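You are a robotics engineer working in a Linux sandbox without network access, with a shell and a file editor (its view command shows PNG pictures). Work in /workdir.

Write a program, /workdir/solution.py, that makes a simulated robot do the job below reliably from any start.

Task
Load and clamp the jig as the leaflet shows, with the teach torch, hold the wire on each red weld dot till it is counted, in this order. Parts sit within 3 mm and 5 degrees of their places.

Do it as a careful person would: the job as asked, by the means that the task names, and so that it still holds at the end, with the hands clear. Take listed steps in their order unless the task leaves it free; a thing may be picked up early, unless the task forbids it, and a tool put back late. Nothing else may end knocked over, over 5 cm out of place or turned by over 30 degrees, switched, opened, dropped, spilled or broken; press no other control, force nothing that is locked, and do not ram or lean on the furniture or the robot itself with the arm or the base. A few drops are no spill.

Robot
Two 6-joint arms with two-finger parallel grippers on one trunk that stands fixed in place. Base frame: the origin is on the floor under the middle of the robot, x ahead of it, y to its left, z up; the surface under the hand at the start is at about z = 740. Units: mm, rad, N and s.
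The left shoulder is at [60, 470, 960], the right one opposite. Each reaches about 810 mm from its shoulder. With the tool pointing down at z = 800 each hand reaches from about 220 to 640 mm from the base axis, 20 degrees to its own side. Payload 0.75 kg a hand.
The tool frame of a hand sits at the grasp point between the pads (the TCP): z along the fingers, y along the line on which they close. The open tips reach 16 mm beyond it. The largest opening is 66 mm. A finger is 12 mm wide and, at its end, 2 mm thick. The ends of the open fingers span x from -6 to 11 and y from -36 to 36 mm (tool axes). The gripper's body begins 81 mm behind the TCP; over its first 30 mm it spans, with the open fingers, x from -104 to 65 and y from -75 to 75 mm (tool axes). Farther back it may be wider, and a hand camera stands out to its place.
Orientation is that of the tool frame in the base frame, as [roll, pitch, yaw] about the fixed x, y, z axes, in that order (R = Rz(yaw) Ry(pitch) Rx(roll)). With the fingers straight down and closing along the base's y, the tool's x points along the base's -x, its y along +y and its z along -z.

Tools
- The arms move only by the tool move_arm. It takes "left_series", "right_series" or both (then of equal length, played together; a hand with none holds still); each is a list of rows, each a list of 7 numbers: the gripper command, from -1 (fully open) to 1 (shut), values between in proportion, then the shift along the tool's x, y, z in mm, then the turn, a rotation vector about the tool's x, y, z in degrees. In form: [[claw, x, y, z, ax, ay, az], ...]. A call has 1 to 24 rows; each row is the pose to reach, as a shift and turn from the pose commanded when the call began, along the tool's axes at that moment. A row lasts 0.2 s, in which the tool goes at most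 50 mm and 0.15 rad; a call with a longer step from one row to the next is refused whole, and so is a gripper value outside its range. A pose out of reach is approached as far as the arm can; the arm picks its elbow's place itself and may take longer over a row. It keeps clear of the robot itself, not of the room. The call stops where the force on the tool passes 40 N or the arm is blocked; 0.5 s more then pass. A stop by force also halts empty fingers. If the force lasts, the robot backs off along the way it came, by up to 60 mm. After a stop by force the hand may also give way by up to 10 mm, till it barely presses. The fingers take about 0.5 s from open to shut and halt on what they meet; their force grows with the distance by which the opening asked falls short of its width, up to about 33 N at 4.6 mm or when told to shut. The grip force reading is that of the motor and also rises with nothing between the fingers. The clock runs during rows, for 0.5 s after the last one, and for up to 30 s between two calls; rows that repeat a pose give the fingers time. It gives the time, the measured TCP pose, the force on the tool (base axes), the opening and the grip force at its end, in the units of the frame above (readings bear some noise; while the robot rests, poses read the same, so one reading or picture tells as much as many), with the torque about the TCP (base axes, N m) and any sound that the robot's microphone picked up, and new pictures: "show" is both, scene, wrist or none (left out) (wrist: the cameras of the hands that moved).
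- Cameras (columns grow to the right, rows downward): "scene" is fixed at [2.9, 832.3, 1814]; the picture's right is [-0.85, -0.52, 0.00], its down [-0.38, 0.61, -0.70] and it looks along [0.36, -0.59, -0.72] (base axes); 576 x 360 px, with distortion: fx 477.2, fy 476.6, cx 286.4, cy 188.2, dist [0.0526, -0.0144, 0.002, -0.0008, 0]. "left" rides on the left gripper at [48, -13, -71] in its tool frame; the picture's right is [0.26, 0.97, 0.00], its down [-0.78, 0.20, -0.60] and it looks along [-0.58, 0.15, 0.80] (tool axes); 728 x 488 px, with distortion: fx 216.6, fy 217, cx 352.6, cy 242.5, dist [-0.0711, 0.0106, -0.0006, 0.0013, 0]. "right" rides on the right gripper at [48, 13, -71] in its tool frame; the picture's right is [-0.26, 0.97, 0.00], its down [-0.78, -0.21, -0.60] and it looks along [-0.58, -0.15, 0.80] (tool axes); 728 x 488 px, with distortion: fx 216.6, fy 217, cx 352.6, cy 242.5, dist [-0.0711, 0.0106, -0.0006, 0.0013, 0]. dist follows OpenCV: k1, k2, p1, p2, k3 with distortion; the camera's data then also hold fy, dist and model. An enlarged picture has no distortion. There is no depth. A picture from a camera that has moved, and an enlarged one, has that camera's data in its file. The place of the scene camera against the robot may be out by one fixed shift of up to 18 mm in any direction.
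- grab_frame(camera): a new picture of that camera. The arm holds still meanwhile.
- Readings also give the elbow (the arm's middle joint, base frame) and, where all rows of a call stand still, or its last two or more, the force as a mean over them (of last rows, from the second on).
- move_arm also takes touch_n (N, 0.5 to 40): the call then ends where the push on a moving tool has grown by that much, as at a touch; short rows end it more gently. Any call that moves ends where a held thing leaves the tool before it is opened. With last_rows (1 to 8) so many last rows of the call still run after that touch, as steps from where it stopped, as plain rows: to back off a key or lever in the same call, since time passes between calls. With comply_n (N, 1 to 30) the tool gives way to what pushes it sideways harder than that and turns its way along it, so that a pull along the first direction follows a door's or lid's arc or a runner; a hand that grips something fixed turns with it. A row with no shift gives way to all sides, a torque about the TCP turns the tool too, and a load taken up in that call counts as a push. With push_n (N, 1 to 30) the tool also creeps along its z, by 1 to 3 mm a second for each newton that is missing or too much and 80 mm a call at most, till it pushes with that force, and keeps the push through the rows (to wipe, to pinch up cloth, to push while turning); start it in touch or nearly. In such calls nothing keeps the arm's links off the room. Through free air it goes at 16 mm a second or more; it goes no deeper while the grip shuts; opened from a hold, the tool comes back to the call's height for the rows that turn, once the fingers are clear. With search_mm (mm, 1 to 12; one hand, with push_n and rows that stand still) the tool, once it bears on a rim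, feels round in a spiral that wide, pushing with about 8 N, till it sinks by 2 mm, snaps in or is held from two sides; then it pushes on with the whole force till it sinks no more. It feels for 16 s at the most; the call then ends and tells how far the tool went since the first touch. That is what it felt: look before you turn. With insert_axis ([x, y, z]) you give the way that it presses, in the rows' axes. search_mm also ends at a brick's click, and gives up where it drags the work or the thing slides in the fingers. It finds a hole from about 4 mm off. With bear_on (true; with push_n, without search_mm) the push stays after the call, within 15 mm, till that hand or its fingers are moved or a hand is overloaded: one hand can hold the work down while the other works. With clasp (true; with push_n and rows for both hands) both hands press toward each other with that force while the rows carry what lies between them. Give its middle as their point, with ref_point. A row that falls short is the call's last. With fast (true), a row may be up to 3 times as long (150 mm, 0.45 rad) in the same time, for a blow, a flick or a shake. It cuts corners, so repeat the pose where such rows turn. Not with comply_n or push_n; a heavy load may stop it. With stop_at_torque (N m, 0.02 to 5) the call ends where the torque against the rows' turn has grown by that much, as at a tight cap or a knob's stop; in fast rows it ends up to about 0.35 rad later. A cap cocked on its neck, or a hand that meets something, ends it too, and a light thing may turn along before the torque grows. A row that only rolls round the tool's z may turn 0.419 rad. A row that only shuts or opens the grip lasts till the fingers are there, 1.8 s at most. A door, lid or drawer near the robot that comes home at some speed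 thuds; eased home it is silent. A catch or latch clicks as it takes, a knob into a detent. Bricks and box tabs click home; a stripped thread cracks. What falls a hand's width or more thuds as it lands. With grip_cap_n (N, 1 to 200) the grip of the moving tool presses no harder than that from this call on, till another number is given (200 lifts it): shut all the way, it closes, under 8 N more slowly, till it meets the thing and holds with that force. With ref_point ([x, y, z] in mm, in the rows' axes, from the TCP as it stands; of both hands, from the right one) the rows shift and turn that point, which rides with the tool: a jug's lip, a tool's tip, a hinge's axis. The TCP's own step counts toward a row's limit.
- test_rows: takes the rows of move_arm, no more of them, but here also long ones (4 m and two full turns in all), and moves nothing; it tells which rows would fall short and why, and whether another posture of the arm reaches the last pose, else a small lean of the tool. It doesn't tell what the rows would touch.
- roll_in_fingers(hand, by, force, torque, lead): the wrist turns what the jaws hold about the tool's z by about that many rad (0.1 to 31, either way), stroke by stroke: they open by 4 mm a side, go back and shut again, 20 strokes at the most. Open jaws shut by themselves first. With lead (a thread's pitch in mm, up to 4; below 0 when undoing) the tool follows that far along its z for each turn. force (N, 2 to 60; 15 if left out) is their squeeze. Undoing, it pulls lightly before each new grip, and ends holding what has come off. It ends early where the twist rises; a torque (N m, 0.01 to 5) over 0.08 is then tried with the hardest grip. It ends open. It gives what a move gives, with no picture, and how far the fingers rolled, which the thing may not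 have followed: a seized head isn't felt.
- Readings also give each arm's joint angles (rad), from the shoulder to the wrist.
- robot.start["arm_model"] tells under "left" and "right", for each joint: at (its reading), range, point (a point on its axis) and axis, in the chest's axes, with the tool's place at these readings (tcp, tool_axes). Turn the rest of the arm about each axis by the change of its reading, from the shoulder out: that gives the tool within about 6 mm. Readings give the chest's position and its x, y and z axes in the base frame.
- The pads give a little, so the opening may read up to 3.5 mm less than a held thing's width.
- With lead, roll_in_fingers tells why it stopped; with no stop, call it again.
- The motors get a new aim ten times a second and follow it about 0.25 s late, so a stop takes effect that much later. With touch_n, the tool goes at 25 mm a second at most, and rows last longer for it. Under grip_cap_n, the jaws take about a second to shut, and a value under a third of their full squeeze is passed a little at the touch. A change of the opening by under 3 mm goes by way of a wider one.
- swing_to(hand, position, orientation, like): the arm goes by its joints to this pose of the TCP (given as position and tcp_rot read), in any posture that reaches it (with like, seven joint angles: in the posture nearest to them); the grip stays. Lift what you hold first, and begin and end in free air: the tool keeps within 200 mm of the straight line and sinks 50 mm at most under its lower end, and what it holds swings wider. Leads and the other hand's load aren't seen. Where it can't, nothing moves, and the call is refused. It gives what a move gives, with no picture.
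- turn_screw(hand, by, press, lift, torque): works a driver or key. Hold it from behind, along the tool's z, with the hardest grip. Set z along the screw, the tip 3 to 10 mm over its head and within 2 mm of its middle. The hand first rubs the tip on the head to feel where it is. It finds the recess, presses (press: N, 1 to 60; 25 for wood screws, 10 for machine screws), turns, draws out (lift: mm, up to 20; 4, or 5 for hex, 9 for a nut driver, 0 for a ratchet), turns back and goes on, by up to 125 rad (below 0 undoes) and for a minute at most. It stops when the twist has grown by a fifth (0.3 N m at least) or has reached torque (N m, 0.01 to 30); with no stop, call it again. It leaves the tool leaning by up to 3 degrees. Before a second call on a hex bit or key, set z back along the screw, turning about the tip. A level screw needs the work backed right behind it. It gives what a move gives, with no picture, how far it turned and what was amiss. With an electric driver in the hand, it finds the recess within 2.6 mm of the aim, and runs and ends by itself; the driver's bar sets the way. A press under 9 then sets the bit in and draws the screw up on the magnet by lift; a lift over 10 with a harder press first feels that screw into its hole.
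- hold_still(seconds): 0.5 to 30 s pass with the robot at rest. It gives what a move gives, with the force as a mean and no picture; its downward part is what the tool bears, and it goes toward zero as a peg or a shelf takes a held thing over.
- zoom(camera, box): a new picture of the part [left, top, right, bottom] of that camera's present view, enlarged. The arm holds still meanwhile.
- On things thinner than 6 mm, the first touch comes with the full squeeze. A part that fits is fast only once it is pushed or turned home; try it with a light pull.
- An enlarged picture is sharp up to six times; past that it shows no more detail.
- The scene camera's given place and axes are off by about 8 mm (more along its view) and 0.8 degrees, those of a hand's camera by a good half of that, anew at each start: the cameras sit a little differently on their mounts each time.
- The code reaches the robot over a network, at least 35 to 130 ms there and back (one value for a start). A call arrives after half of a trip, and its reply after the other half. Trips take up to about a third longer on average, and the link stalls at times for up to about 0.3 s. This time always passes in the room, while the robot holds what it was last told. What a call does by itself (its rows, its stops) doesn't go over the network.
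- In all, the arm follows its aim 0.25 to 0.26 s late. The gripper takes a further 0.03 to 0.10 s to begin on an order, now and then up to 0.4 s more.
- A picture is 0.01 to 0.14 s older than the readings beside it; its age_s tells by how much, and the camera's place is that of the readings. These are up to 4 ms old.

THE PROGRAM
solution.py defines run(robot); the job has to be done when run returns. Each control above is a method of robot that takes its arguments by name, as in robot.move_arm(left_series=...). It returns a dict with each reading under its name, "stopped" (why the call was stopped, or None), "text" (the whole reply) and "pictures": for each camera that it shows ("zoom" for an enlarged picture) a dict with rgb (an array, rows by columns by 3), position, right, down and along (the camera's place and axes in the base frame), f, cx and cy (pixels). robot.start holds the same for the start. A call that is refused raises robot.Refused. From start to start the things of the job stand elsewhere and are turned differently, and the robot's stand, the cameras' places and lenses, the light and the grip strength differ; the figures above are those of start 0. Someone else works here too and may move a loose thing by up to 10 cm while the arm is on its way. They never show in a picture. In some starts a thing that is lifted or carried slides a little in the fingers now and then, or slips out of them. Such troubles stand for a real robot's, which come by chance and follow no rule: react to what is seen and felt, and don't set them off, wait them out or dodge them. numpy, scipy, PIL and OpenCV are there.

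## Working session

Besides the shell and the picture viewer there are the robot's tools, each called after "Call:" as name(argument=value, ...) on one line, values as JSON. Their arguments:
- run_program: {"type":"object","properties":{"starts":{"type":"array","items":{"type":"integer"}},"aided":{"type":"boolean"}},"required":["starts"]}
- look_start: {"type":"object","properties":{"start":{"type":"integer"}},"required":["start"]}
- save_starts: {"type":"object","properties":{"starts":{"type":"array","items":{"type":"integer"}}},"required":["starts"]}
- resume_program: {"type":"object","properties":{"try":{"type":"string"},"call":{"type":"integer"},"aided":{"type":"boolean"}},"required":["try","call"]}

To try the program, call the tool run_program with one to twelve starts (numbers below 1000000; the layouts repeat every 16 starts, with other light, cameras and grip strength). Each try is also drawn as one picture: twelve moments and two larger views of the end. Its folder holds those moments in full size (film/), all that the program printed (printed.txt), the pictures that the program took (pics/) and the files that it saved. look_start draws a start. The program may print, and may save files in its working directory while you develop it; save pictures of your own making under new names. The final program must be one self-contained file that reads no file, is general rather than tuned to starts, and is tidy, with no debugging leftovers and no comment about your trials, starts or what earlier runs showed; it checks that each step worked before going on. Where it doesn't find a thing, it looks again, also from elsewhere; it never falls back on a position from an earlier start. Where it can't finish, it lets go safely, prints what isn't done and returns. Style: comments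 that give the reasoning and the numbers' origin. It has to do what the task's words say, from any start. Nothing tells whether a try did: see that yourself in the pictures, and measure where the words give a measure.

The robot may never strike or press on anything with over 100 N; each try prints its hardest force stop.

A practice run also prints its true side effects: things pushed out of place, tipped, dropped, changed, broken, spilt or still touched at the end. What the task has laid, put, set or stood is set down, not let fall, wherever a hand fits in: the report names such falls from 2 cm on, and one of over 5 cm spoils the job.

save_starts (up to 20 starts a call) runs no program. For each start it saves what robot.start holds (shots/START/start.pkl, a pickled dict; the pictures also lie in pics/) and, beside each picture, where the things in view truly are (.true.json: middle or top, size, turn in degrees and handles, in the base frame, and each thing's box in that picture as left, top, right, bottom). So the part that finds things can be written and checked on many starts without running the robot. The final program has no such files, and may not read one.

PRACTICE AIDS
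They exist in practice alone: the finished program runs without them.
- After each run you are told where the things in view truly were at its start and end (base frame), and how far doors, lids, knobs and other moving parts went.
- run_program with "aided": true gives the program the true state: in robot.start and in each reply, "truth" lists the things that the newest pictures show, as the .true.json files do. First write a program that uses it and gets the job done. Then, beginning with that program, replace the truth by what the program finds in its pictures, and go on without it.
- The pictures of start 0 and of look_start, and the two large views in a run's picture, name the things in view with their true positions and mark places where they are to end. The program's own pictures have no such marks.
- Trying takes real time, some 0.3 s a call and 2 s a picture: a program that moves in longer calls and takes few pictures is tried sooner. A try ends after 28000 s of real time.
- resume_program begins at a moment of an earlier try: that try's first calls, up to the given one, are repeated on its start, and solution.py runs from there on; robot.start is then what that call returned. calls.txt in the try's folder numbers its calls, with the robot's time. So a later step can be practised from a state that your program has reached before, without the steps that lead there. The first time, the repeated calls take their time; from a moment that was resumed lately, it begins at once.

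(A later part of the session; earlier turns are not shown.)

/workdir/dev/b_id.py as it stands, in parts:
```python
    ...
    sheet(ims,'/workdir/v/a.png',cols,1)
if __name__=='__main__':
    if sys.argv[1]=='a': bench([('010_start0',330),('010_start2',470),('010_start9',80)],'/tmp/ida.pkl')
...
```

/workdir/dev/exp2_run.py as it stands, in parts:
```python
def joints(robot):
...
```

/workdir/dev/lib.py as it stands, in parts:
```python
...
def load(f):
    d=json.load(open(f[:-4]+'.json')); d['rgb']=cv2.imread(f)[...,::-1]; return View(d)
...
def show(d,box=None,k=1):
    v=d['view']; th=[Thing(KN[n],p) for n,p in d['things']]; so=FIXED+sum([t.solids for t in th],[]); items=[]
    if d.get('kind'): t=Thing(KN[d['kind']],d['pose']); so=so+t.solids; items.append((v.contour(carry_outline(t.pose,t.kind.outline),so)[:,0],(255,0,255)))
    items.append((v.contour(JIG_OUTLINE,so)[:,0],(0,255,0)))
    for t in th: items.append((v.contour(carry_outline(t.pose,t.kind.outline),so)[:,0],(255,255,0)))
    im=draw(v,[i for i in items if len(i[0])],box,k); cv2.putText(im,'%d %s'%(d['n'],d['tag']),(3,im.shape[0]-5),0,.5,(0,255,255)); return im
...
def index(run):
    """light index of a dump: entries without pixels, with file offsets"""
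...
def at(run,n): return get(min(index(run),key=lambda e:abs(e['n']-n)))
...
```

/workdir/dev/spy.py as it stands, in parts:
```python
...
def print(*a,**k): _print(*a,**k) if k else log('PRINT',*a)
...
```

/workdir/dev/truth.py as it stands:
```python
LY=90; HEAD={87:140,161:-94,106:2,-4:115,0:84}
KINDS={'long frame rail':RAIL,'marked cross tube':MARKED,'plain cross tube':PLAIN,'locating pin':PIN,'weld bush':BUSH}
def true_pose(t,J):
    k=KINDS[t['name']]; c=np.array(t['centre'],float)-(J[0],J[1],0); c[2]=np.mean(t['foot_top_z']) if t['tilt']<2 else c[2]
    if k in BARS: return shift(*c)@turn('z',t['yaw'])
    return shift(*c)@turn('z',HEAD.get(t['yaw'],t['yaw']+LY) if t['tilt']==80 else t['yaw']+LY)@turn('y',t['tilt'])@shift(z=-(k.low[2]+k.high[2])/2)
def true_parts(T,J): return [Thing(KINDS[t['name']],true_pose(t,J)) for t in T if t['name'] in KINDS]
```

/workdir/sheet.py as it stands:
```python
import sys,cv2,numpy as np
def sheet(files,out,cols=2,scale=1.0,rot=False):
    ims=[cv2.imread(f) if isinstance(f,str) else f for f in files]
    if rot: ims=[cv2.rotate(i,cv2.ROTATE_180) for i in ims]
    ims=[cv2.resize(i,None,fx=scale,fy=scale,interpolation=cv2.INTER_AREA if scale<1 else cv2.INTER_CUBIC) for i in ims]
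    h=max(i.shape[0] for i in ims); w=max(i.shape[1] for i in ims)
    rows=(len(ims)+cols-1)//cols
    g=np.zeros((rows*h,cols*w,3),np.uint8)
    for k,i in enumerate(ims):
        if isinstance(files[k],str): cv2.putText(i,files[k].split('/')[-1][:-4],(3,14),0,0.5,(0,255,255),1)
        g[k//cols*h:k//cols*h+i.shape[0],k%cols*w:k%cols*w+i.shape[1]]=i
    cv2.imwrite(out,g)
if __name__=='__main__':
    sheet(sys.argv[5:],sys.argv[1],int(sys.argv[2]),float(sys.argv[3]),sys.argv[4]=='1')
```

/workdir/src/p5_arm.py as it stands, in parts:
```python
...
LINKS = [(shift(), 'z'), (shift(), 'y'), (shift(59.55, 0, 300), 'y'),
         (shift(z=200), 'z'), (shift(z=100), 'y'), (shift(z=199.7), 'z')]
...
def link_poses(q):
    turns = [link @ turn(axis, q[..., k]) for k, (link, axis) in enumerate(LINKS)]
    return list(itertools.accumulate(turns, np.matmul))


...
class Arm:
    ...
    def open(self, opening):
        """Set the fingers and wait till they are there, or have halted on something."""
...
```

```bash
cd /workdir && cat src/p6_plan.py; cat dev/lib.py
```

```text
# ------------------------------------------------------------------ planning

def hold(along, height, lean, deep=0.0, skew=0.0):
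    """The tool's pose, leaning about y and skewed about itself, its tips `deep` beyond (along, 0, height)."""
    return shift(along, 0, height) @ turn('y', 180 + lean) @ turn('z', skew) @ shift(z=deep) @ shift(*-FINGER_TIPS)


def holds_of(kind):
    """The ways to hold a kind of part: the tool's poses in its frame, its widths there, their costs."""
    leans = np.array([0, 10, 20, 28, 35, 42, 48, 55])
    if kind in BARS:
        offsets = range(-75, 76, 15) if kind is RAIL else (-25, -10, 0, 10, 25)
        roll, along, lean = combinations((0, 90, 180, 270), offsets, np.union1d(leans, -leans))
        return turn('x', roll) @ hold(along, -3, lean), np.full(len(lean), 25), (along / 25) ** 2
    # By the head from any side; by the stem where a fallen peg's head is hemmed in.
    head, stem = kind.solids
    ways = [(max(7, head.high[2] / 2), lean, 2 * head.high[0], 0) for lean in (*leans, 65, 80, 95, 110)]
    ways += [(head.high[2] - 3.5, lean, 2 * head.high[0], 3) for lean in leans[3:]]  # for more reach
    ways += [(height, lean, 2 * stem.high[0], 2) for height in (-13, stem.low[2] + 7) for lean in (80, 95, 110, 130)]
    height, lean, width, cost = np.r_[ways, np.array(ways[1:]) * (1, -1, 1, 1)].T
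    return hold(0, height, lean, 3.5), width, cost


def makeshift_holds(arms, kind, pose, obstacles):
    """The six best of the shallow and skewed holds on the head of a peg at this pose."""
    lean, skew = combinations(range(-130, 131, 5), (-30, -15, 0, 15, 30))
    holds, awkward = hold(0, kind.high[2] / 2, lean, 1.2, skew), 3 + abs(skew) / 10
    widths = 20 * np.cos(np.radians(skew)) + 12 * np.sin(np.radians(abs(skew)))
    tools = pose @ kind.spins @ holds[:, None]
    costs = np.min([reach_cost(arm, tools) for arm in arms], 0) + awkward[:, None]
    for h, s in np.argwhere(np.isfinite(costs)):
        costs[h, s] += crowding(tools[h, s], widths[h] + 8, obstacles)
    best = np.argsort(costs.min(1))[:6]
    return holds[best], widths[best], awkward[best]


def strain(q):
    """What a posture costs: nothing in mid-range, much near the limits, where moves get rough."""
    margins = np.minimum(q - LOWEST, HIGHEST - q)
    cost = 7 * (np.maximum(1 - margins / (20, 8, 25, 30, 28, 15), 0) ** 2).sum(-1)
    return np.where((margins > (1, 1, 1, 3, 2, 3)).all(-1), cost, np.inf)


def reach_cost(arm, tools, lift=60):
    """What it costs an arm to grip or let go at these poses, and to lift straight up from them.

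    The fingers have to close about level, and the less they lean the better.
    """
    lean = tilt(-tools[..., :3, 2])
    costs = np.where((abs(tools[..., 2, 1]) < 0.6) & (lean < 58),
                     (lean / 42) ** 2 + 10 * tools[..., 2, 1] ** 2, np.inf)
    fit = np.isfinite(costs)
    low, high = arm.joints_for(tools[fit]), arm.joints_for(shift(z=lift) @ tools[fit])
    costs[fit] += np.maximum(strain(low), strain(high)) + (abs(high - low).max(-1) / 25) ** 4
    return costs


def hand_gap(pose, opening, obstacles):
    """The hand's room at a pose. Its body is modelled more roughly than its fingers."""
    return clearance(moved(finger_pair(FINGER, opening), pose), obstacles,
                     clearance(moved(HAND_BODY, pose), obstacles) - 3)


def crowding(pose, opening, obstacles):
    """What the things around cost the hand, which comes and goes straight from above."""
    gap = hand_gap(pose, opening, obstacles)
    return 12 / (gap + 1.5) - 12 / 18.5 if gap > 0.5 else np.inf


def free_spots(kind, rests, obstacles):
    """Poses in which a part can be left on the bench, and a cost for each one's lack of room."""
    obstacles = [solid for solid in obstacles if solid is not BENCH_TOP]
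    # Only the strip in front of the jig is in easy reach of both hands, so it is searched more finely.
    places = shift(*np.c_[combinations(range(-195, -140, 15), range(-255, 256, 15)),
                          combinations(range(-165, 200, 36), range(-300, 460, 36))], TABLE)
    spots, gaps = [], []
    for rest in rests:
        yaws = range(0, 360, 30) if rest is not kind.rests[0] else range(0, 180, 30) if kind in BARS else [0]
        frames, corners = (places[:, None] @ turn('z', yaws)).reshape(-1, 4, 4), carry(rest, kind.corners)
        column = box(*zip(corners.min(0)[:2], corners.max(0)[:2]), (2, 140), spacing=12)
        edge = BENCH_TOP.low[0] + (12 if kind in PEGS else 4)  # a peg may roll
        spots += list(frames @ rest)
        gaps += [clearance([there], obstacles, min(25, there.low[0] - edge)) for there in map(column.moved, frames)]
    spots, gaps = np.array(spots), np.array(gaps)
    return spots[gaps > 8], 30 / gaps[gaps > 8]


class Move:
    """One carry: the arm, its grip on the part, and the part's poses before and after."""

    def __init__(self, part, arm, grip, width, source, target, in_jig, cost):
        self.part, self.arm, self.grip, self.width = part, arm, grip, width
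        self.source, self.target, self.in_jig, self.cost = source, target, in_jig, cost


def plan_move(arms, part, slots, obstacles):
    """The next carry on a part's way to the first of these slots, or None if there is no way.

    With no slots, the way ends anywhere on the bench. A bar that no hand reaches squarely is
    gripped as if it lay rolled a little, for so it will once the fingers have shut.
    """
    def easy(plan):
        tool = plan.source @ plan.grip
        return plan.arm.held or reach_cost(plan.arm, tool[None]) + crowding(tool, plan.width + 8, obstacles) < 7

    kind, holds, plans = part.kind, holds_of(part.kind), []
    sunk = max(0, TABLE - min(solid.low[2] for solid in part.solids))
    for roll in (0, 10, -10, 18, -18, 26, -26) if kind in BARS else [0]:
        pose = shift(z=sunk + abs(roll) / 8) @ part.pose @ turn('x', roll)
        plans += plans_from(pose, *holds, arms, part, slots, obstacles)
        if any(map(easy, plans)):
            break
    else:
        if kind in PEGS:
            holds = map(np.concatenate, zip(holds, makeshift_holds(arms, kind, pose, obstacles)))
            plans += plans_from(pose, *holds, arms, part, slots, obstacles)
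    return min(plans, key=lambda plan: plan.cost, default=None)


def plans_from(pose, holds, widths, awkward, arms, part, slots, obstacles):
    """The first carries of the best ways with one carry, two, and so on till one way is cheap.

    A way may lead over free spots or the other slots, where the part changes hands or grips. Costs
    are first those of reach alone; those of crowding, which take long to find, are added for the
    best way until that has them all.
    """
    kind = part.kind
    holder = [a for a, arm in enumerate(arms) if arm.held is part]
    for a in holder:
        holds, widths, awkward = np.r_[[arms[a].grip], holds], np.r_[arms[a].gap + 1, widths], np.r_[0, awkward]
    # A peg is let go just over its seat, so that the fingertips stay off the frame.
    poses = np.array([pose] + [shift(z=3 * (kind in PEGS)) @ slot for slot in slots])

    def reach_costs(poses):
        return np.array([[reach_cost(arm, pose @ kind.spins @ holds[:, None]) + awkward[:, None] / 2
                          for arm in arms] for pose in poses], np.float32)

    def cheapest(carries, tolls, goals):
        least = costs.min(-1)
        while True:
            to_go, choices = np.where(goals, tolls, np.inf), []
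            for _ in range(carries):
                onward = least + to_go[:, None, None]
                totals = (least + onward.min(0)).reshape(len(poses), -1)
                choices.insert(0, (totals, onward.argmin(0)))
                to_go = totals.min(1) + tolls
            if np.isinf(totals[0].min()):
                return None
            at, grasps = 0, []
            for options, ends in choices:
                way = np.unravel_index(options[at].argmin(), ends.shape)
                grasps += [(end, *way, costs[end][way].argmin()) for end in (at, ends[way])]
                at = ends[way]
            if known.issuperset(grasps):
                (_, a, h, s), (at, _, _, t) = grasps[:2]
                return Move(part, arms[a], holds[h], widths[h], pose @ kind.spins[s],
                            poses[at] @ kind.spins[t], at <= len(slots), totals[0].min())
            at, a, h, s = grasp = min(set(grasps) - known)
            opening = widths[h] + (5 if 0 < at <= len(slots) else 8)
            costs[grasp] += crowding(poses[at] @ kind.spins[s] @ holds[h], opening, obstacles)
            least[at, a, h] = costs[at, a, h].min()
            known.add(grasp)

    costs, known, plans = reach_costs(poses), set(), []
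    for a in holder:
        costs[0], costs[0, a, 0, 0], known = np.inf, 0, {(0, a, 0, 0)}
    tolls = np.r_[np.inf, np.where(np.arange(len(slots)), 7, 0)]
    if slots:
        plans.append(cheapest(1, tolls, np.arange(len(poses)) == 1))
    # A fallen peg may be laid down another way round; a rolled bar is righted by standing it on end.
    # A pin is too slender to be stood on its tip.
    fallen = (pose @ kind.spins)[:, 2, 2].max() < 0.85
    rests = [kind.rests[k] for k in ([1] if kind is PIN else [0] if not fallen else [0, 1] if kind is BUSH else [0, 4])]
    for carries in (2, 3, 4) if slots else (1, 2, 3):
        if np.isinf(costs[0]).all() or any(plan and plan.cost < 12 * carries - 17 for plan in plans):
            break
        if len(poses) == 1 + len(slots):
            spots, cramped = free_spots(kind, rests, obstacles)
            poses, costs = np.r_[poses, spots], np.r_[costs, reach_costs(spots)]
            tolls = np.r_[tolls, 5 + cramped + length(spots[:, :3, 3] - part.place) / 400]  # 5 a carry
        away = (length(poses[:, :3, 3] - part.place) > 60) & ((poses[:, 2, 2] > 0.9) | (kind in PEGS))
        plans.append(cheapest(carries, tolls, np.arange(len(poses)) == 1 if slots else away))
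    return list(filter(None, plans))


def plan_drag(arms, part, obstacles):
    """The arm, and its first and last pose, to roll or drag a part sideways under its shut fingertips."""
    k = 2 if part.kind in PEGS else 0
    across = unit(np.cross(part.pose[:3, k], (0, 0, 1)))
    axis = part.place + np.outer(np.linspace(part.kind.low[k], part.kind.high[k], 8)[1:-1], part.pose[:3, k])
    crests = [column[np.min([solid.distance(column) for solid in part.solids], 0) < 0.5][-1]
              for column in axis[:, None] + np.outer(range(20), (0, 0, 1))]
    aside, lean, roll = combinations((-15, 0, 15), np.r_[0:31:10, 36:52:3], (-30, 0, 30, 150, 180, 210))
    for way in sorted((across, -across), key=lambda way: -clearance(
            moved(part.solids, shift(*25 * way + (0, 0, 30))), obstacles, 30)):
        strokes = []
        for arm, crest in itertools.product(arms, crests):
            tools = shift(*crest) @ turn('z', heading(crest - arm.shoulder[:3, 3]) + aside) @ hold(0, 0, -lean, 0, roll)
            tools = shift(z=5 * np.sin(np.radians(lean)) - 4) @ tools  # the tips' lower corner 4 mm deep
            tools = np.stack([shift(*-4 * way) @ tools, shift(*30 * way) @ tools], 1)
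            costs = reach_cost(arm, tools, 30).mean(1)
            for i in np.argsort(costs)[:min(40, np.isfinite(costs).sum())]:
                gap = min(hand_gap(tool, 0, obstacles) for tool in tools[i])
                strokes += [(costs[i] - 2 * min(gap, 5), arm, *tools[i])] * int(gap > -1.5)
        if strokes:
            return min(strokes, key=lambda stroke: stroke[0])[1:]
    raise Trouble('no hand can get at a %s' % part.kind.name)
import glob,pickle,json,sys,time,os
for _f in sorted(glob.glob('/workdir/src/p*.py')): exec(compile(open(_f).read(),_f,'exec'))
np.set_printoptions(suppress=True,linewidth=200,precision=2)
sys.path.insert(0,'/workdir')
from sheet import sheet
def load(f):
    d=json.load(open(f[:-4]+'.json')); d['rgb']=cv2.imread(f)[...,::-1]; return View(d)
def draw(view,items,box=None,k=1):
    im=np.ascontiguousarray(view.rgb[...,::-1].astype(np.uint8))
    if box is None: box=(0,0,*view.size)
    im=cv2.resize(im[box[1]:box[3],box[0]:box[2]],None,fx=k,fy=k,interpolation=cv2.INTER_CUBIC)
    for pts,col in items:
        for u in (view.project(pts)-box[:2]+.5)*k:
            if 0<=u[0]<im.shape[1] and 0<=u[1]<im.shape[0]: im[int(u[1]),int(u[0])]=col
    return im
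exec(open('/workdir/dev/truth.py').read())
def dumps(d):
    out=[]
    with open(f'/workdir/runs/{d}/dump.pkl','rb') as f:
        while True:
            try: x=pickle.load(f)
            except Exception: break
            if x['view']:
                v=View.__new__(View); v.gradients={}; v.__dict__.update(x['view']); v.rgb=v.rgb.astype(np.float32); v.hand=moved(finger_pair(FINGER,x['gap'])+HAND_BODY[:1],x['tool']) if 'tool' in x else []; x['view']=v
            out.append(x)
    return out
KN={k.name:k for k in (RAIL,PLAIN,MARKED,PIN,BUSH,LEVER,TORCH,LEAFLET)}
def show(d,box=None,k=1):
    v=d['view']; th=[Thing(KN[n],p) for n,p in d['things']]; so=FIXED+sum([t.solids for t in th],[]); items=[]
    if d.get('kind'): t=Thing(KN[d['kind']],d['pose']); so=so+t.solids; items.append((v.contour(carry_outline(t.pose,t.kind.outline),so)[:,0],(255,0,255)))
    items.append((v.contour(JIG_OUTLINE,so)[:,0],(0,255,0)))
    for t in th: items.append((v.contour(carry_outline(t.pose,t.kind.outline),so)[:,0],(255,255,0)))
    im=draw(v,[i for i in items if len(i[0])],box,k); cv2.putText(im,'%d %s'%(d['n'],d['tag']),(3,im.shape[0]-5),0,.5,(0,255,255)); return im
def plotj(C,Q,f='/workdir/v/a.png',sc=(45,18,45,45,45,45),W=1300):
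    im=np.full((780,W,3),255,np.uint8)
    for k in range(6):
        for A,col in((C,(200,0,0)),(Q,(0,0,200))):
            y=65+130*k-(A[:,k]-np.median(Q[:,k]))*sc[k]
            pts=np.c_[np.arange(len(y))*(W-10)/len(y)+5,y].astype(np.int32); cv2.polylines(im,[pts],False,col,1)
            for p in pts: cv2.circle(im,tuple(map(int,p)),2,col,-1)
    cv2.imwrite(f,im)
def index(run):
    """light index of a dump: entries without pixels, with file offsets"""
    p=f'/workdir/runs/{run}/index.pkl'
    if os.path.exists(p): return pickle.load(open(p,'rb'))
    out=[]
    with open(f'/workdir/runs/{run}/dump.pkl','rb') as f:
        while True:
            o=f.tell()
            try: x=pickle.load(f)
            except Exception: break
            x['off']=o; x['run']=run; x['i']=len(out)
            if x['view']: x['view']={k:v for k,v in x['view'].items() if k!='rgb'}
            out.append(x)
    pickle.dump(out,open(p,'wb')); return out
def get(e,pixels=True):
    x=dict(e)
    if pixels:
        with open(f'/workdir/runs/{e["run"]}/dump.pkl','rb') as f: f.seek(e['off']); x['view']=pickle.load(f)['view']
    v=View.__new__(View); v.gradients={}; v.__dict__.update(x['view'])
    if pixels: v.rgb=v.rgb.astype(np.float32)
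    v.hand=moved(finger_pair(FINGER,x['gap'])+HAND_BODY[:1],x['tool']) if 'tool' in x else []; x['view']=v; return x
def at(run,n): return get(min(index(run),key=lambda e:abs(e['n']-n)))
def tr(run,a,b):
    with np.printoptions(precision=1):
        for nm,n,aim0,q0,aims,q,held,F,pose in pickle.load(open(f'/workdir/runs/{run}/joints.pkl','rb')):
            if a<=n<=b: print(' '.join(str((n,nm[0],'aim',str(aims[-1]),'q-aim',str(q-aims[-1]),'F',str(np.array(F).round()),'tip',str(carry(pose,FINGER_TIPS)))).replace("'",'').replace(',','').split())[1:-1])
```

```bash
cd /workdir/dev && export OMP_NUM_THREADS=1 OPENBLAS_NUM_THREADS=1; cat > j.py <<'E'
import sys,pickle,numpy as np
np.set_printoptions(suppress=True,linewidth=220,precision=1)
J=pickle.load(open('/workdir/runs/%s/joints.pkl'%sys.argv[1],'rb'))
for name,n,aim0,q0,aims,q,held,F,pose in J:
    if int(sys.argv[2])<=n<=int(sys.argv[3]): print(n,name[0],'q',q.round(1),'q-aim',(q-aims[-1]).round(1),'F',F,'tip',(pose@[3.5,0,16,1])[:3].round(1))
E
python3 j.py 013_start16 500 510; python3 j.py 013_start16 521 526;  python3 j.py 013_start16 541 548; sed -n 545,549p ../runs/013_start16/calls.txt | cut -c1-300; ls ../runs/013_start16/film | head -20
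```

```text
500 r q [ 50.8  54.9  46.9 -41.4  44.   81.9] q-aim [-0.2  0.5  0.5  0.4  0.3 -0.2] F [-5.0, -7.9, 2.4] tip [102.4  43.  873.4]
501 r q [ 50.9  56.1  47.9 -43.6  42.1  84.9] q-aim [-0.2  0.3  0.1  0.3  0.1 -0. ] F [5.0, 5.7, 5.0] tip [103.7  43.4 857.8]
502 r q [ 50.9  56.3  48.  -42.1  42.8  83.8] q-aim [-0.2  0.5  0.2  0.5  0.  -0.4] F [-4.4, -6.6, 3.8] tip [100.2  41.7 851.4]
503 r q [ 50.9  56.3  48.2 -43.   42.3  84.3] q-aim [-0.2  0.5  0.4  0.4  0.2 -0.3] F [2.0, 1.3, 3.5] tip [101.7  41.9 851.7]
504 r q [ 50.9  58.3  48.9 -45.4  40.2  87. ] q-aim [-0.2  0.3  0.1  0.6  0.2 -0.6] F [4.3, 6.3, 4.5] tip [102.7  42.3 830.3]
505 r q [ 51.   58.3  49.  -46.1  40.1  87.4] q-aim [-0.1  0.3  0.2 -0.1  0.2 -0.2] F [1.5, 4.3, 7.2] tip [102.9  42.4 830.4]
506 r q [ 51.   58.3  49.  -46.3  40.1  87.5] q-aim [-0.1  0.4  0.2 -0.3  0.2 -0.1] F [0.3, 2.9, 6.9] tip [102.9  42.5 830.4]
507 r q [ 50.1  53.6  56.4 -28.1  37.6  57. ] q-aim [-0.3 -0.9  1.1 -0.8 -0.1  0.5] F [-22.0, -26.3, 11.7] tip [ 64.7  42.5 813.6]
508 r q [ 50.2  53.7  56.4 -28.7  37.7  57.7] q-aim [-0.2 -0.8  1.1 -1.3 -0.1  1.2] F [6.1, 8.4, 0.0] tip [ 64.9  42.3 813.4]
509 r q [ 50.2  49.   52.2 -24.6  46.4  52. ] q-aim [-0.2  3.2  0.5  0.3  0.3 -0.3] F [0.4, -1.6, -8.5] tip [ 64.3  41.6 879.6]
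521 r q [ 47.4  60.7  49.  -46.5  29.1  73.5] q-aim [-0.2  0.4  0.8  0.2  0.2  0.2] F [-13.0, -14.1, 5.1] tip [132.   42.6 815.9]
522 r q [ 47.4  60.8  48.9 -46.6  29.2  73.6] q-aim [-0.2  0.5  0.8  0.1  0.3  0.3] F [-11.4, -13.9, 4.9] tip [132.   42.5 815.8]
523 r q [ 50.5  56.5  54.6 -53.9  33.3  74. ] q-aim [-0.6  3.3 -0.3  1.3 -0.1  0.5] F [17.0, 18.5, -8.6] tip [107.7  41.9 831.1]
524 r q [ 50.9  56.5  54.8 -55.2  33.5  73.9] q-aim [-0.2  3.2 -0.1 -0.1  0.   0.4] F [13.5, 14.8, -7.5] tip [105.7  44.  832.3]
525 r q [ 51.   50.9  52.1 -46.6  39.1  63.4] q-aim [-0.1  3.1  0.8  0.1 -0.   0.1] F [-1.9, -3.8, -8.2] tip [104.4  44.7 900.1]
541 r q [  43.1   62.9   45.7  -34.7   46.7 -117.7] q-aim [-0.2  3.2  0.2  0.4 -0.2 -0.6] F [15.4, 14.2, -8.5] tip [140.9 -41.5 776.2]
542 r q [  43.1   62.8   45.9  -35.1   46.7 -117. ] q-aim [-0.1  3.1  0.4 -0.1 -0.2  0.1] F [8.4, 5.7, -3.3] tip [141.  -41.8 776.9]
543 r q [  43.1   62.8   45.9  -35.1   46.7 -117. ] q-aim [-0.1  3.1  0.4 -0.1 -0.2  0.1] F [8.3, 6.4, -3.3] tip [141.  -41.8 777.1]
544 r q [  43.3   62.4   47.   -36.7   45.9 -115.7] q-aim [ -4.7  16.8 -21.2  20.5   6.  -22.4] F [-17.7, -20.6, 0.8] tip [141.  -41.8 777.9]
545 r q [  43.3   62.5   46.1  -36.    46.7 -116.2] q-aim [ -4.8  16.8 -22.1  21.2   6.9 -22.9] F [5.9, 7.2, -0.1] tip [141.9 -41.7 781.3]
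546 r q [  43.2   62.2   46.7  -36.1   46.2 -116.2] q-aim [ -4.8  16.6 -21.5  21.1   6.3 -22.9] F [5.1, 5.8, 0.1] tip [141.8 -41.8 780.8]
547 r q [  43.2   62.4   46.1  -35.4   46.8 -116.8] q-aim [-0.   0.2 -0.6  0.7  0.7 -0.6] F [-13.7, -14.0, 2.0] tip [141.3 -41.8 780.9]
548 r q [  43.2   55.4   43.1  -31.1   54.3 -123.2] q-aim [-0.   2.  -0.4  0.6  0.5 -0.6] F [-3.4, -3.5, -8.7] tip [141.7 -38.3 867. ]
545 940.9 s move_arm
546 942.2 s move_arm
547 943.8 s move_arm
548 946.4 s move_arm
549 948.6 s move_arm
00_0s.png
01_29s.png
02_83s.png
03_133s.png
04_197s.png
05_281s.png
06_440s.png
07_606s.png
08_745s.png
09_874s.png
10_1075s.png
11_1211s.png
```

```bash
cd /workdir/dev && export OMP_NUM_THREADS=1 OPENBLAS_NUM_THREADS=1; python3 - <<'E'
from lib import *
for e in index('013_start16'):
    if 490<e['n']<560: print(e['n'],e['tag'],end='; ')
ims=[show(at('013_start16',n)) for n in (513,532,535,529)]
for i,im in enumerate(ims): cv2.imwrite(f'/tmp/a{i}.png',im)
cv2.imwrite('/workdir/v/a.png',np.vstack([np.hstack(ims[:2]),np.hstack(ims[2:])]))
E
```

```text
492 examine; 493 zoom; 495 look_at; 496 zoom; 499 swing_lever; 512 look_at; 513 zoom; 516 swing_lever; 528 look_at; 529 zoom; 531 look_at; 532 zoom; 536 swing_lever; 550 look_at; 551 zoom; 553 swing_lever; Traceback (most recent call last):
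  File "<stdin>", line 6, in <module>
    return _nx.concatenate(arrs, 1, dtype=dtype, casting=casting)
           ~~~~~~~~~~~~~~~^^^^^^^^^^^^^^^^^^^^^^^^^^^^^^^^^^^^^^^
ValueError: all the input array dimensions except for the concatenation axis must match exactly, but along dimension 0, the array at index 0 has size 488 and the array at index 1 has size 485
```

View /workdir/v/a.png

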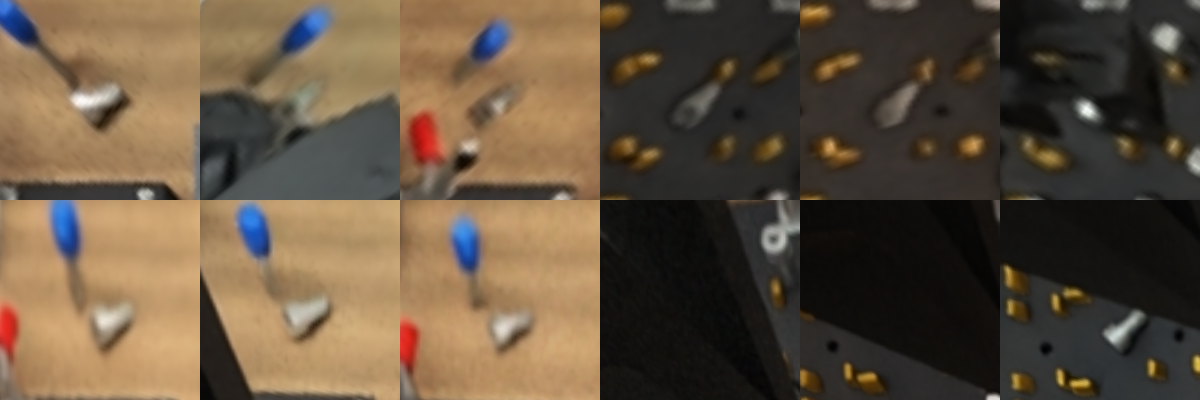

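```bash
cd /workdir/dev && export OMP_NUM_THREADS=1 OPENBLAS_NUM_THREADS=1; cat >> lib.py <<'E'
def grid(ims,cols=2,w=600,h=None,f='/workdir/v/a.png'):
    h=h or w*488//728; ims=[cv2.resize(im,(w,h),interpolation=cv2.INTER_AREA) for im in ims]; ims+=[ims[0]*0]*(-len(ims)%cols)
    cv2.imwrite(f,np.vstack([np.hstack(ims[i:i+cols]) for i in range(0,len(ims),cols)]))
def raw(d): return np.ascontiguousarray(d['view'].rgb[...,::-1].astype(np.uint8))
E
python3 - <<'E'
from lib import *
grid([show(at('013_start16',n)) for n in (513,532,536,529)])
E
```

```text
(no output)
```

View /workdir/v/a.png

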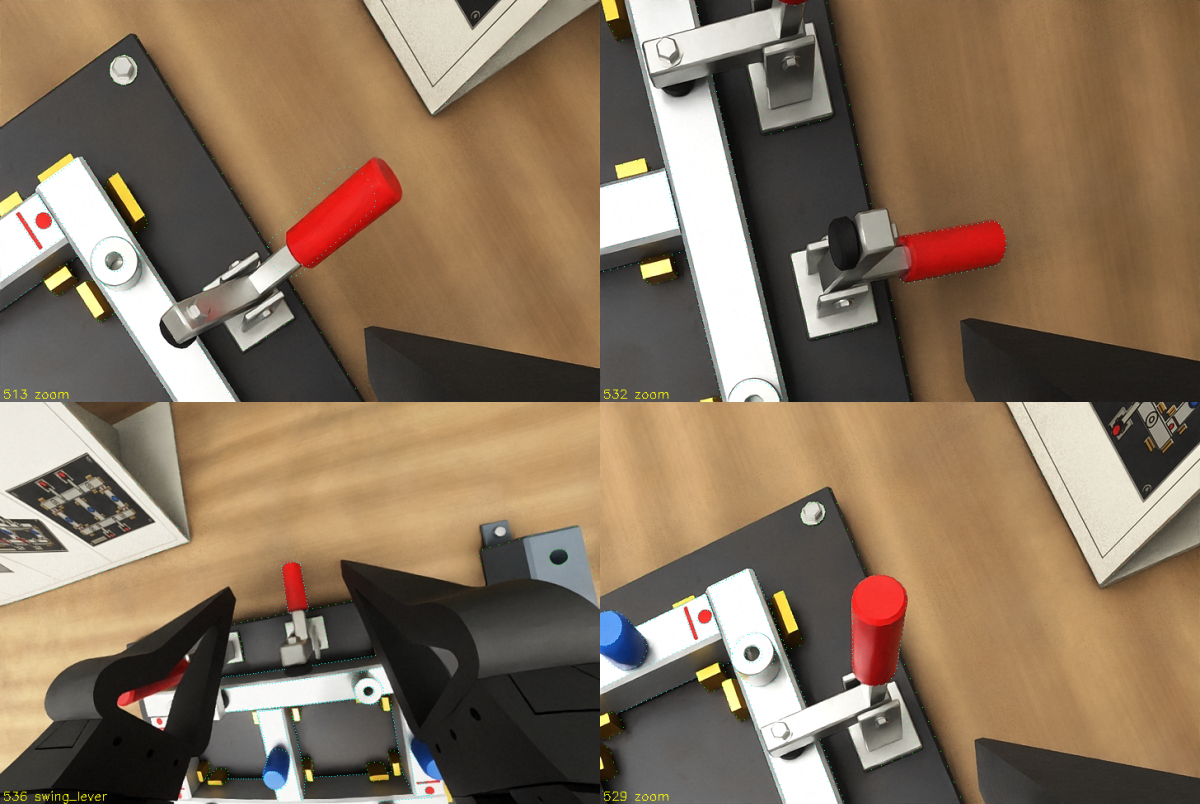

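```bash
cd /workdir/dev && export OMP_NUM_THREADS=1 OPENBLAS_NUM_THREADS=1; cat > fr.py <<'E'
from lib import *
def jw(q):
    L=link_poses(q); w=L[4][:3,3]
    return np.array([np.cross(L[k][:3,'xyz'.index(LINKS[k][1])],w-L[k][:3,3]) for k in range(3)])/1000
if __name__=='__main__':
  for run in sorted(glob.glob('/workdir/runs/01[03]*')):
    try: J=pickle.load(open(run+'/joints.pkl','rb'))
    except Exception: continue
    for side in ('left','right'):
        R=[(jw(q)@F,q-aims[-1],q-q0,q) for nm,n,aim0,q0,aims,q,held,F,pose in J if nm==side and abs(q-aims[-1]).max()<4.5 and q[1]>30]
        if len(R)<20: continue
        T,D,M,Q=map(np.array,zip(*R)); s=''
        for k in range(3):
            A=np.c_[D[:,k],np.ones(len(D))]; c=np.linalg.lstsq(A,T[:,k],rcond=None)[0]
            s+=' | %.1f*(d%+.1f) r%.2f t[%.1f %.1f] d[%.1f %.1f]'%(c[0],c[1]/c[0],(A@c-T[:,k]).std(),*np.percentile(T[:,k],[4,96]),*np.percentile(D[:,k],[4,96]))
        print(run[-11:],side[0],s)
E
python3 fr.py
```

```text
/010_start0 l  | 2.1*(d-0.0) r0.35 t[-0.5 1.3] d[-0.1 0.4] | 2.6*(d-1.4) r1.72 t[-3.5 5.2] d[0.2 3.4] | 1.1*(d-0.1) r1.12 t[-1.9 2.7] d[-0.2 1.1]
/010_start0 r  | 1.3*(d-0.1) r0.35 t[-0.8 0.7] d[-0.2 0.3] | 2.2*(d-0.8) r1.24 t[-3.3 4.7] d[-0.8 2.3] | 0.7*(d+0.3) r1.38 t[-2.1 2.6] d[-1.3 0.8]
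010_start10 l  | 0.3*(d+0.0) r0.32 t[-0.6 0.7] d[-0.2 0.3] | 1.6*(d-0.3) r1.64 t[-2.9 4.4] d[-1.8 1.8] | 0.5*(d+0.7) r1.63 t[-2.2 2.7] d[-1.5 2.4]
010_start13 l  | 1.4*(d-0.0) r0.33 t[-0.8 0.7] d[-0.3 0.3] | 2.3*(d-1.3) r0.94 t[-3.2 4.2] d[-0.0 3.2] | 1.0*(d-0.1) r1.25 t[-1.8 2.3] d[-0.4 1.4]
010_start13 r  | 1.1*(d+0.0) r0.35 t[-0.6 0.7] d[-0.3 0.2] | 2.5*(d-1.3) r0.80 t[-3.3 4.4] d[-0.1 3.1] | 1.8*(d+0.1) r1.65 t[-2.7 2.8] d[-0.7 1.0]
/010_start2 l  | 1.3*(d+0.0) r0.38 t[-0.7 0.9] d[-0.2 0.3] | 1.9*(d-0.8) r1.68 t[-3.3 4.9] d[-1.3 2.8] | 0.1*(d+1.6) r1.11 t[-1.7 2.1] d[-0.6 1.5]
/010_start2 r  | 1.1*(d+0.0) r0.40 t[-0.8 0.7] d[-0.4 0.3] | 2.0*(d-1.0) r1.60 t[-2.7 4.5] d[-1.0 1.8] | 0.8*(d-0.1) r1.06 t[-1.8 2.1] d[-0.6 1.6]
/010_start6 r  | 1.1*(d-0.1) r0.43 t[-0.9 0.7] d[-0.4 0.3] | 1.7*(d-0.5) r1.82 t[-3.2 4.8] d[-1.2 3.1] | 0.5*(d+0.0) r1.22 t[-1.9 2.3] d[-1.0 1.5]
/010_start9 r  | 1.5*(d+0.0) r0.30 t[-0.5 0.6] d[-0.3 0.2] | 2.6*(d-1.4) r0.91 t[-2.8 4.3] d[-0.1 2.8] | 1.7*(d-0.3) r1.17 t[-2.0 2.2] d[-0.3 1.3]
013_start16 l  | 0.8*(d-0.1) r0.34 t[-0.7 0.5] d[-0.2 0.2] | 2.5*(d-1.5) r0.80 t[-4.4 5.1] d[0.1 3.4] | 2.3*(d-0.1) r1.20 t[-2.2 2.3] d[-0.5 1.0]
013_start16 r  | 1.4*(d+0.0) r0.39 t[-0.7 0.7] d[-0.2 0.2] | 2.1*(d-0.8) r2.07 t[-3.6 6.0] d[-1.0 3.1] | 1.8*(d-0.3) r1.54 t[-2.3 3.0] d[-0.6 1.2]
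013_start25 r  | 0.8*(d-0.0) r0.37 t[-0.5 0.7] d[-0.2 0.3] | 2.4*(d-0.9) r1.07 t[-2.9 4.7] d[-0.5 2.6] | 0.7*(d+0.7) r1.29 t[-1.8 2.6] d[-0.7 1.4]
013_start26 l  | 1.0*(d+0.0) r0.31 t[-0.6 0.6] d[-0.3 0.2] | 2.0*(d-1.2) r1.56 t[-3.3 4.4] d[-0.8 2.9] | 2.0*(d-0.1) r1.47 t[-2.4 2.7] d[-0.6 0.9]
013_start26 r  | 0.1*(d+0.1) r0.41 t[-0.7 0.7] d[-0.2 0.4] | 2.2*(d-1.3) r1.39 t[-3.5 6.3] d[-0.3 4.1] | 0.9*(d-0.1) r1.33 t[-1.9 3.1] d[-1.0 1.4]
013_start29 l  | 1.6*(d+0.1) r0.35 t[-0.7 0.7] d[-0.3 0.2] | 2.4*(d-1.4) r1.04 t[-3.4 4.3] d[0.1 3.1] | 1.8*(d-0.2) r1.20 t[-1.9 2.4] d[-0.5 1.3]
013_start29 r  | 1.6*(d+0.0) r0.34 t[-0.7 0.7] d[-0.2 0.2] | 2.6*(d-1.3) r0.69 t[-3.6 4.8] d[0.1 3.1] | 2.5*(d-0.4) r1.25 t[-2.4 2.9] d[-0.3 1.3]
```

```bash
cd /workdir/dev && export OMP_NUM_THREADS=1 OPENBLAS_NUM_THREADS=1
python3 - <<'E'
from lib import *
I=index('013_start16')
print([(e['n'],e['tag'][:4]) for e in I if e['n']>642])
print([t for t in at('013_start16',687)['truth'] if 'torch' in t['name']], set(t['name'] for e in I for t in e['truth']))
grid([show(at('013_start16',n)) for n in (645,655,675,676,687,688,718,724,731)],3,520)
E
```

```text
[(643, 'zoom'), (646, 'see_'), (655, 'chec'), (656, 'zoom'), (658, 'chec'), (659, 'zoom'), (661, 'zoom'), (671, 'zoom'), (673, 'zoom'), (675, 'chec'), (676, 'zoom'), (680, 'zoom'), (687, 'zoom'), (689, 'zoom'), (691, 'chec'), (692, 'zoom'), (695, 'zoom'), (704, 'zoom'), (706, 'zoom'), (708, 'chec'), (709, 'zoom'), (711, 'zoom'), (718, 'zoom'), (720, 'zoom'), (723, 'chec'), (724, 'zoom'), (731, 'see_')]
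[{'name': 'teach torch', 'centre': [536.0, -251.0, 888.0], 'size': [257.0, 28.0, 114.0], 'yaw': 99.0, 'tilt': 20, 'foot_top_z': [791.0, 985.0], 'handles': [[540.0, -261.0, 936.0]]}, {'name': 'teach torch cable', 'centre': [648.0, -465.0, 793.0], 'corners': [[529.0, -538.0, 747.0], [654.0, -589.0, 744.0], [831.0, -310.0, 765.0], [555.0, -357.0, 970.0]], 'top_z': 975.0}] {'plain cross tube', 'second jig toggle clamp', 'third jig toggle clamp', 'locating pin', 'fourth jig toggle clamp', 'weld bush', 'marked cross tube', 'leaflet', 'teach torch', 'small weld jig', 'first jig toggle clamp', 'teach torch cable', 'long frame rail'}
```

View /workdir/v/a.png

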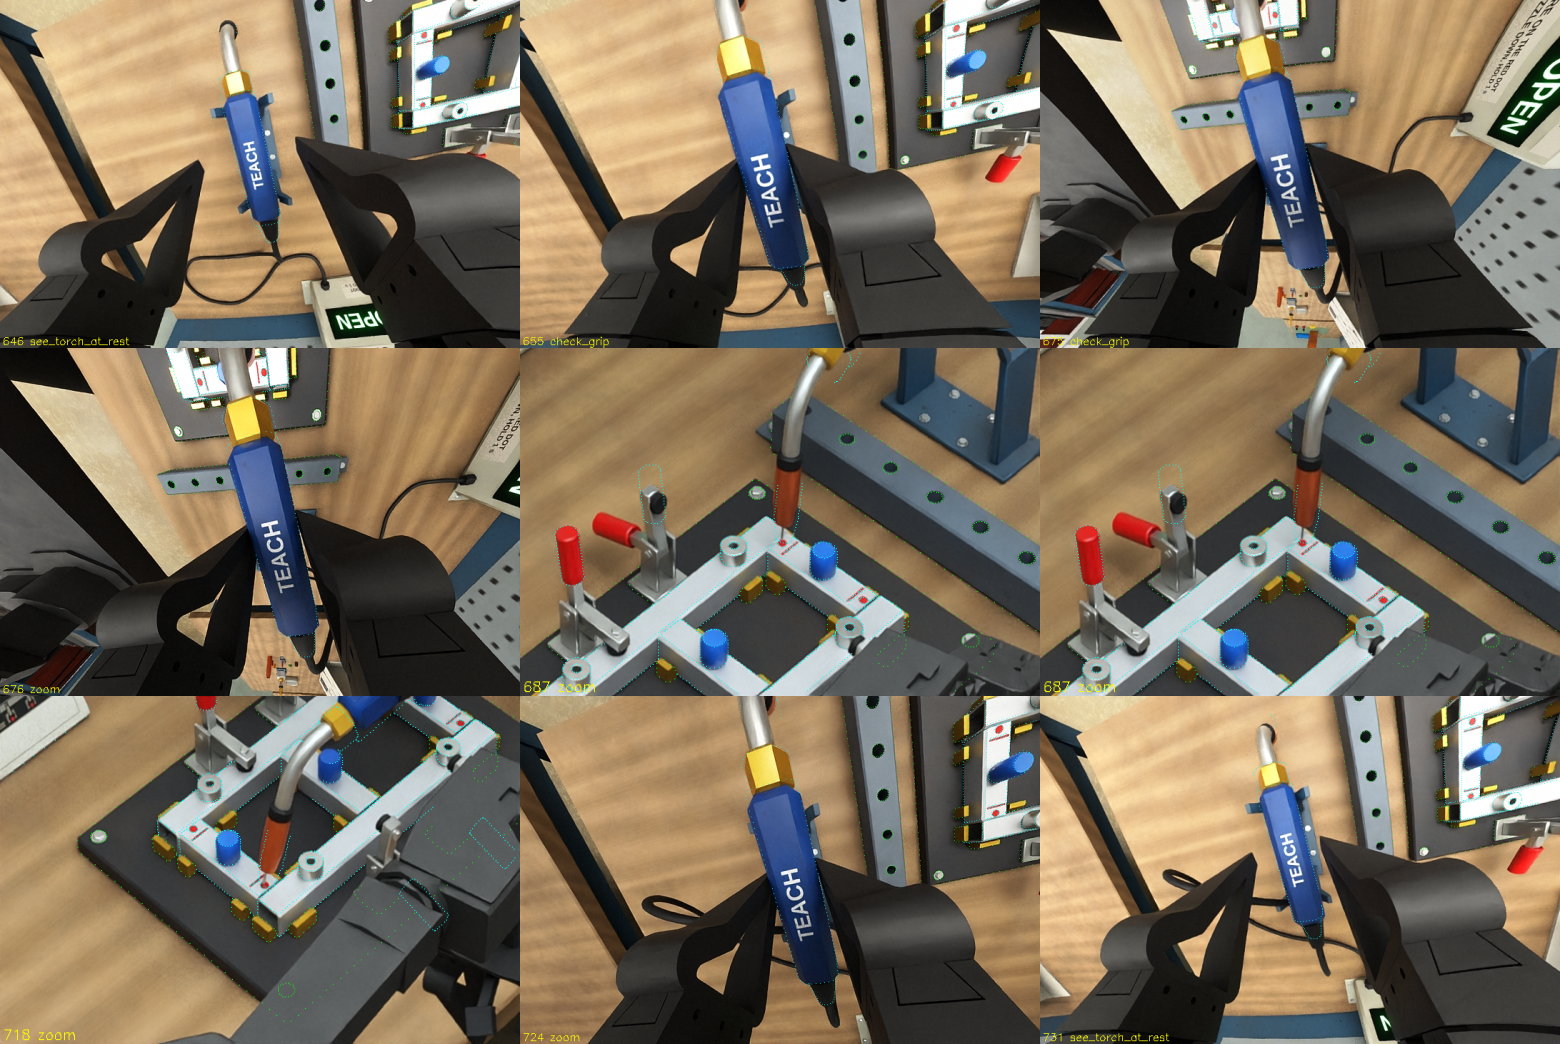

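```bash
cd /workdir/dev && export OMP_NUM_THREADS=1 OPENBLAS_NUM_THREADS=1; python3 - <<'E'
import cv2,numpy as np
a=cv2.imread('/workdir/runs/013_start16/film.png'); b=cv2.imread('/workdir/runs/013_start26/film.png'); print(a.shape)
h=a.shape[0]
cv2.imwrite('/workdir/v/a.png',np.vstack([a[int(h*.58):],b[int(h*.58):]]))
E
```

```text
(1000, 1280, 3)
```

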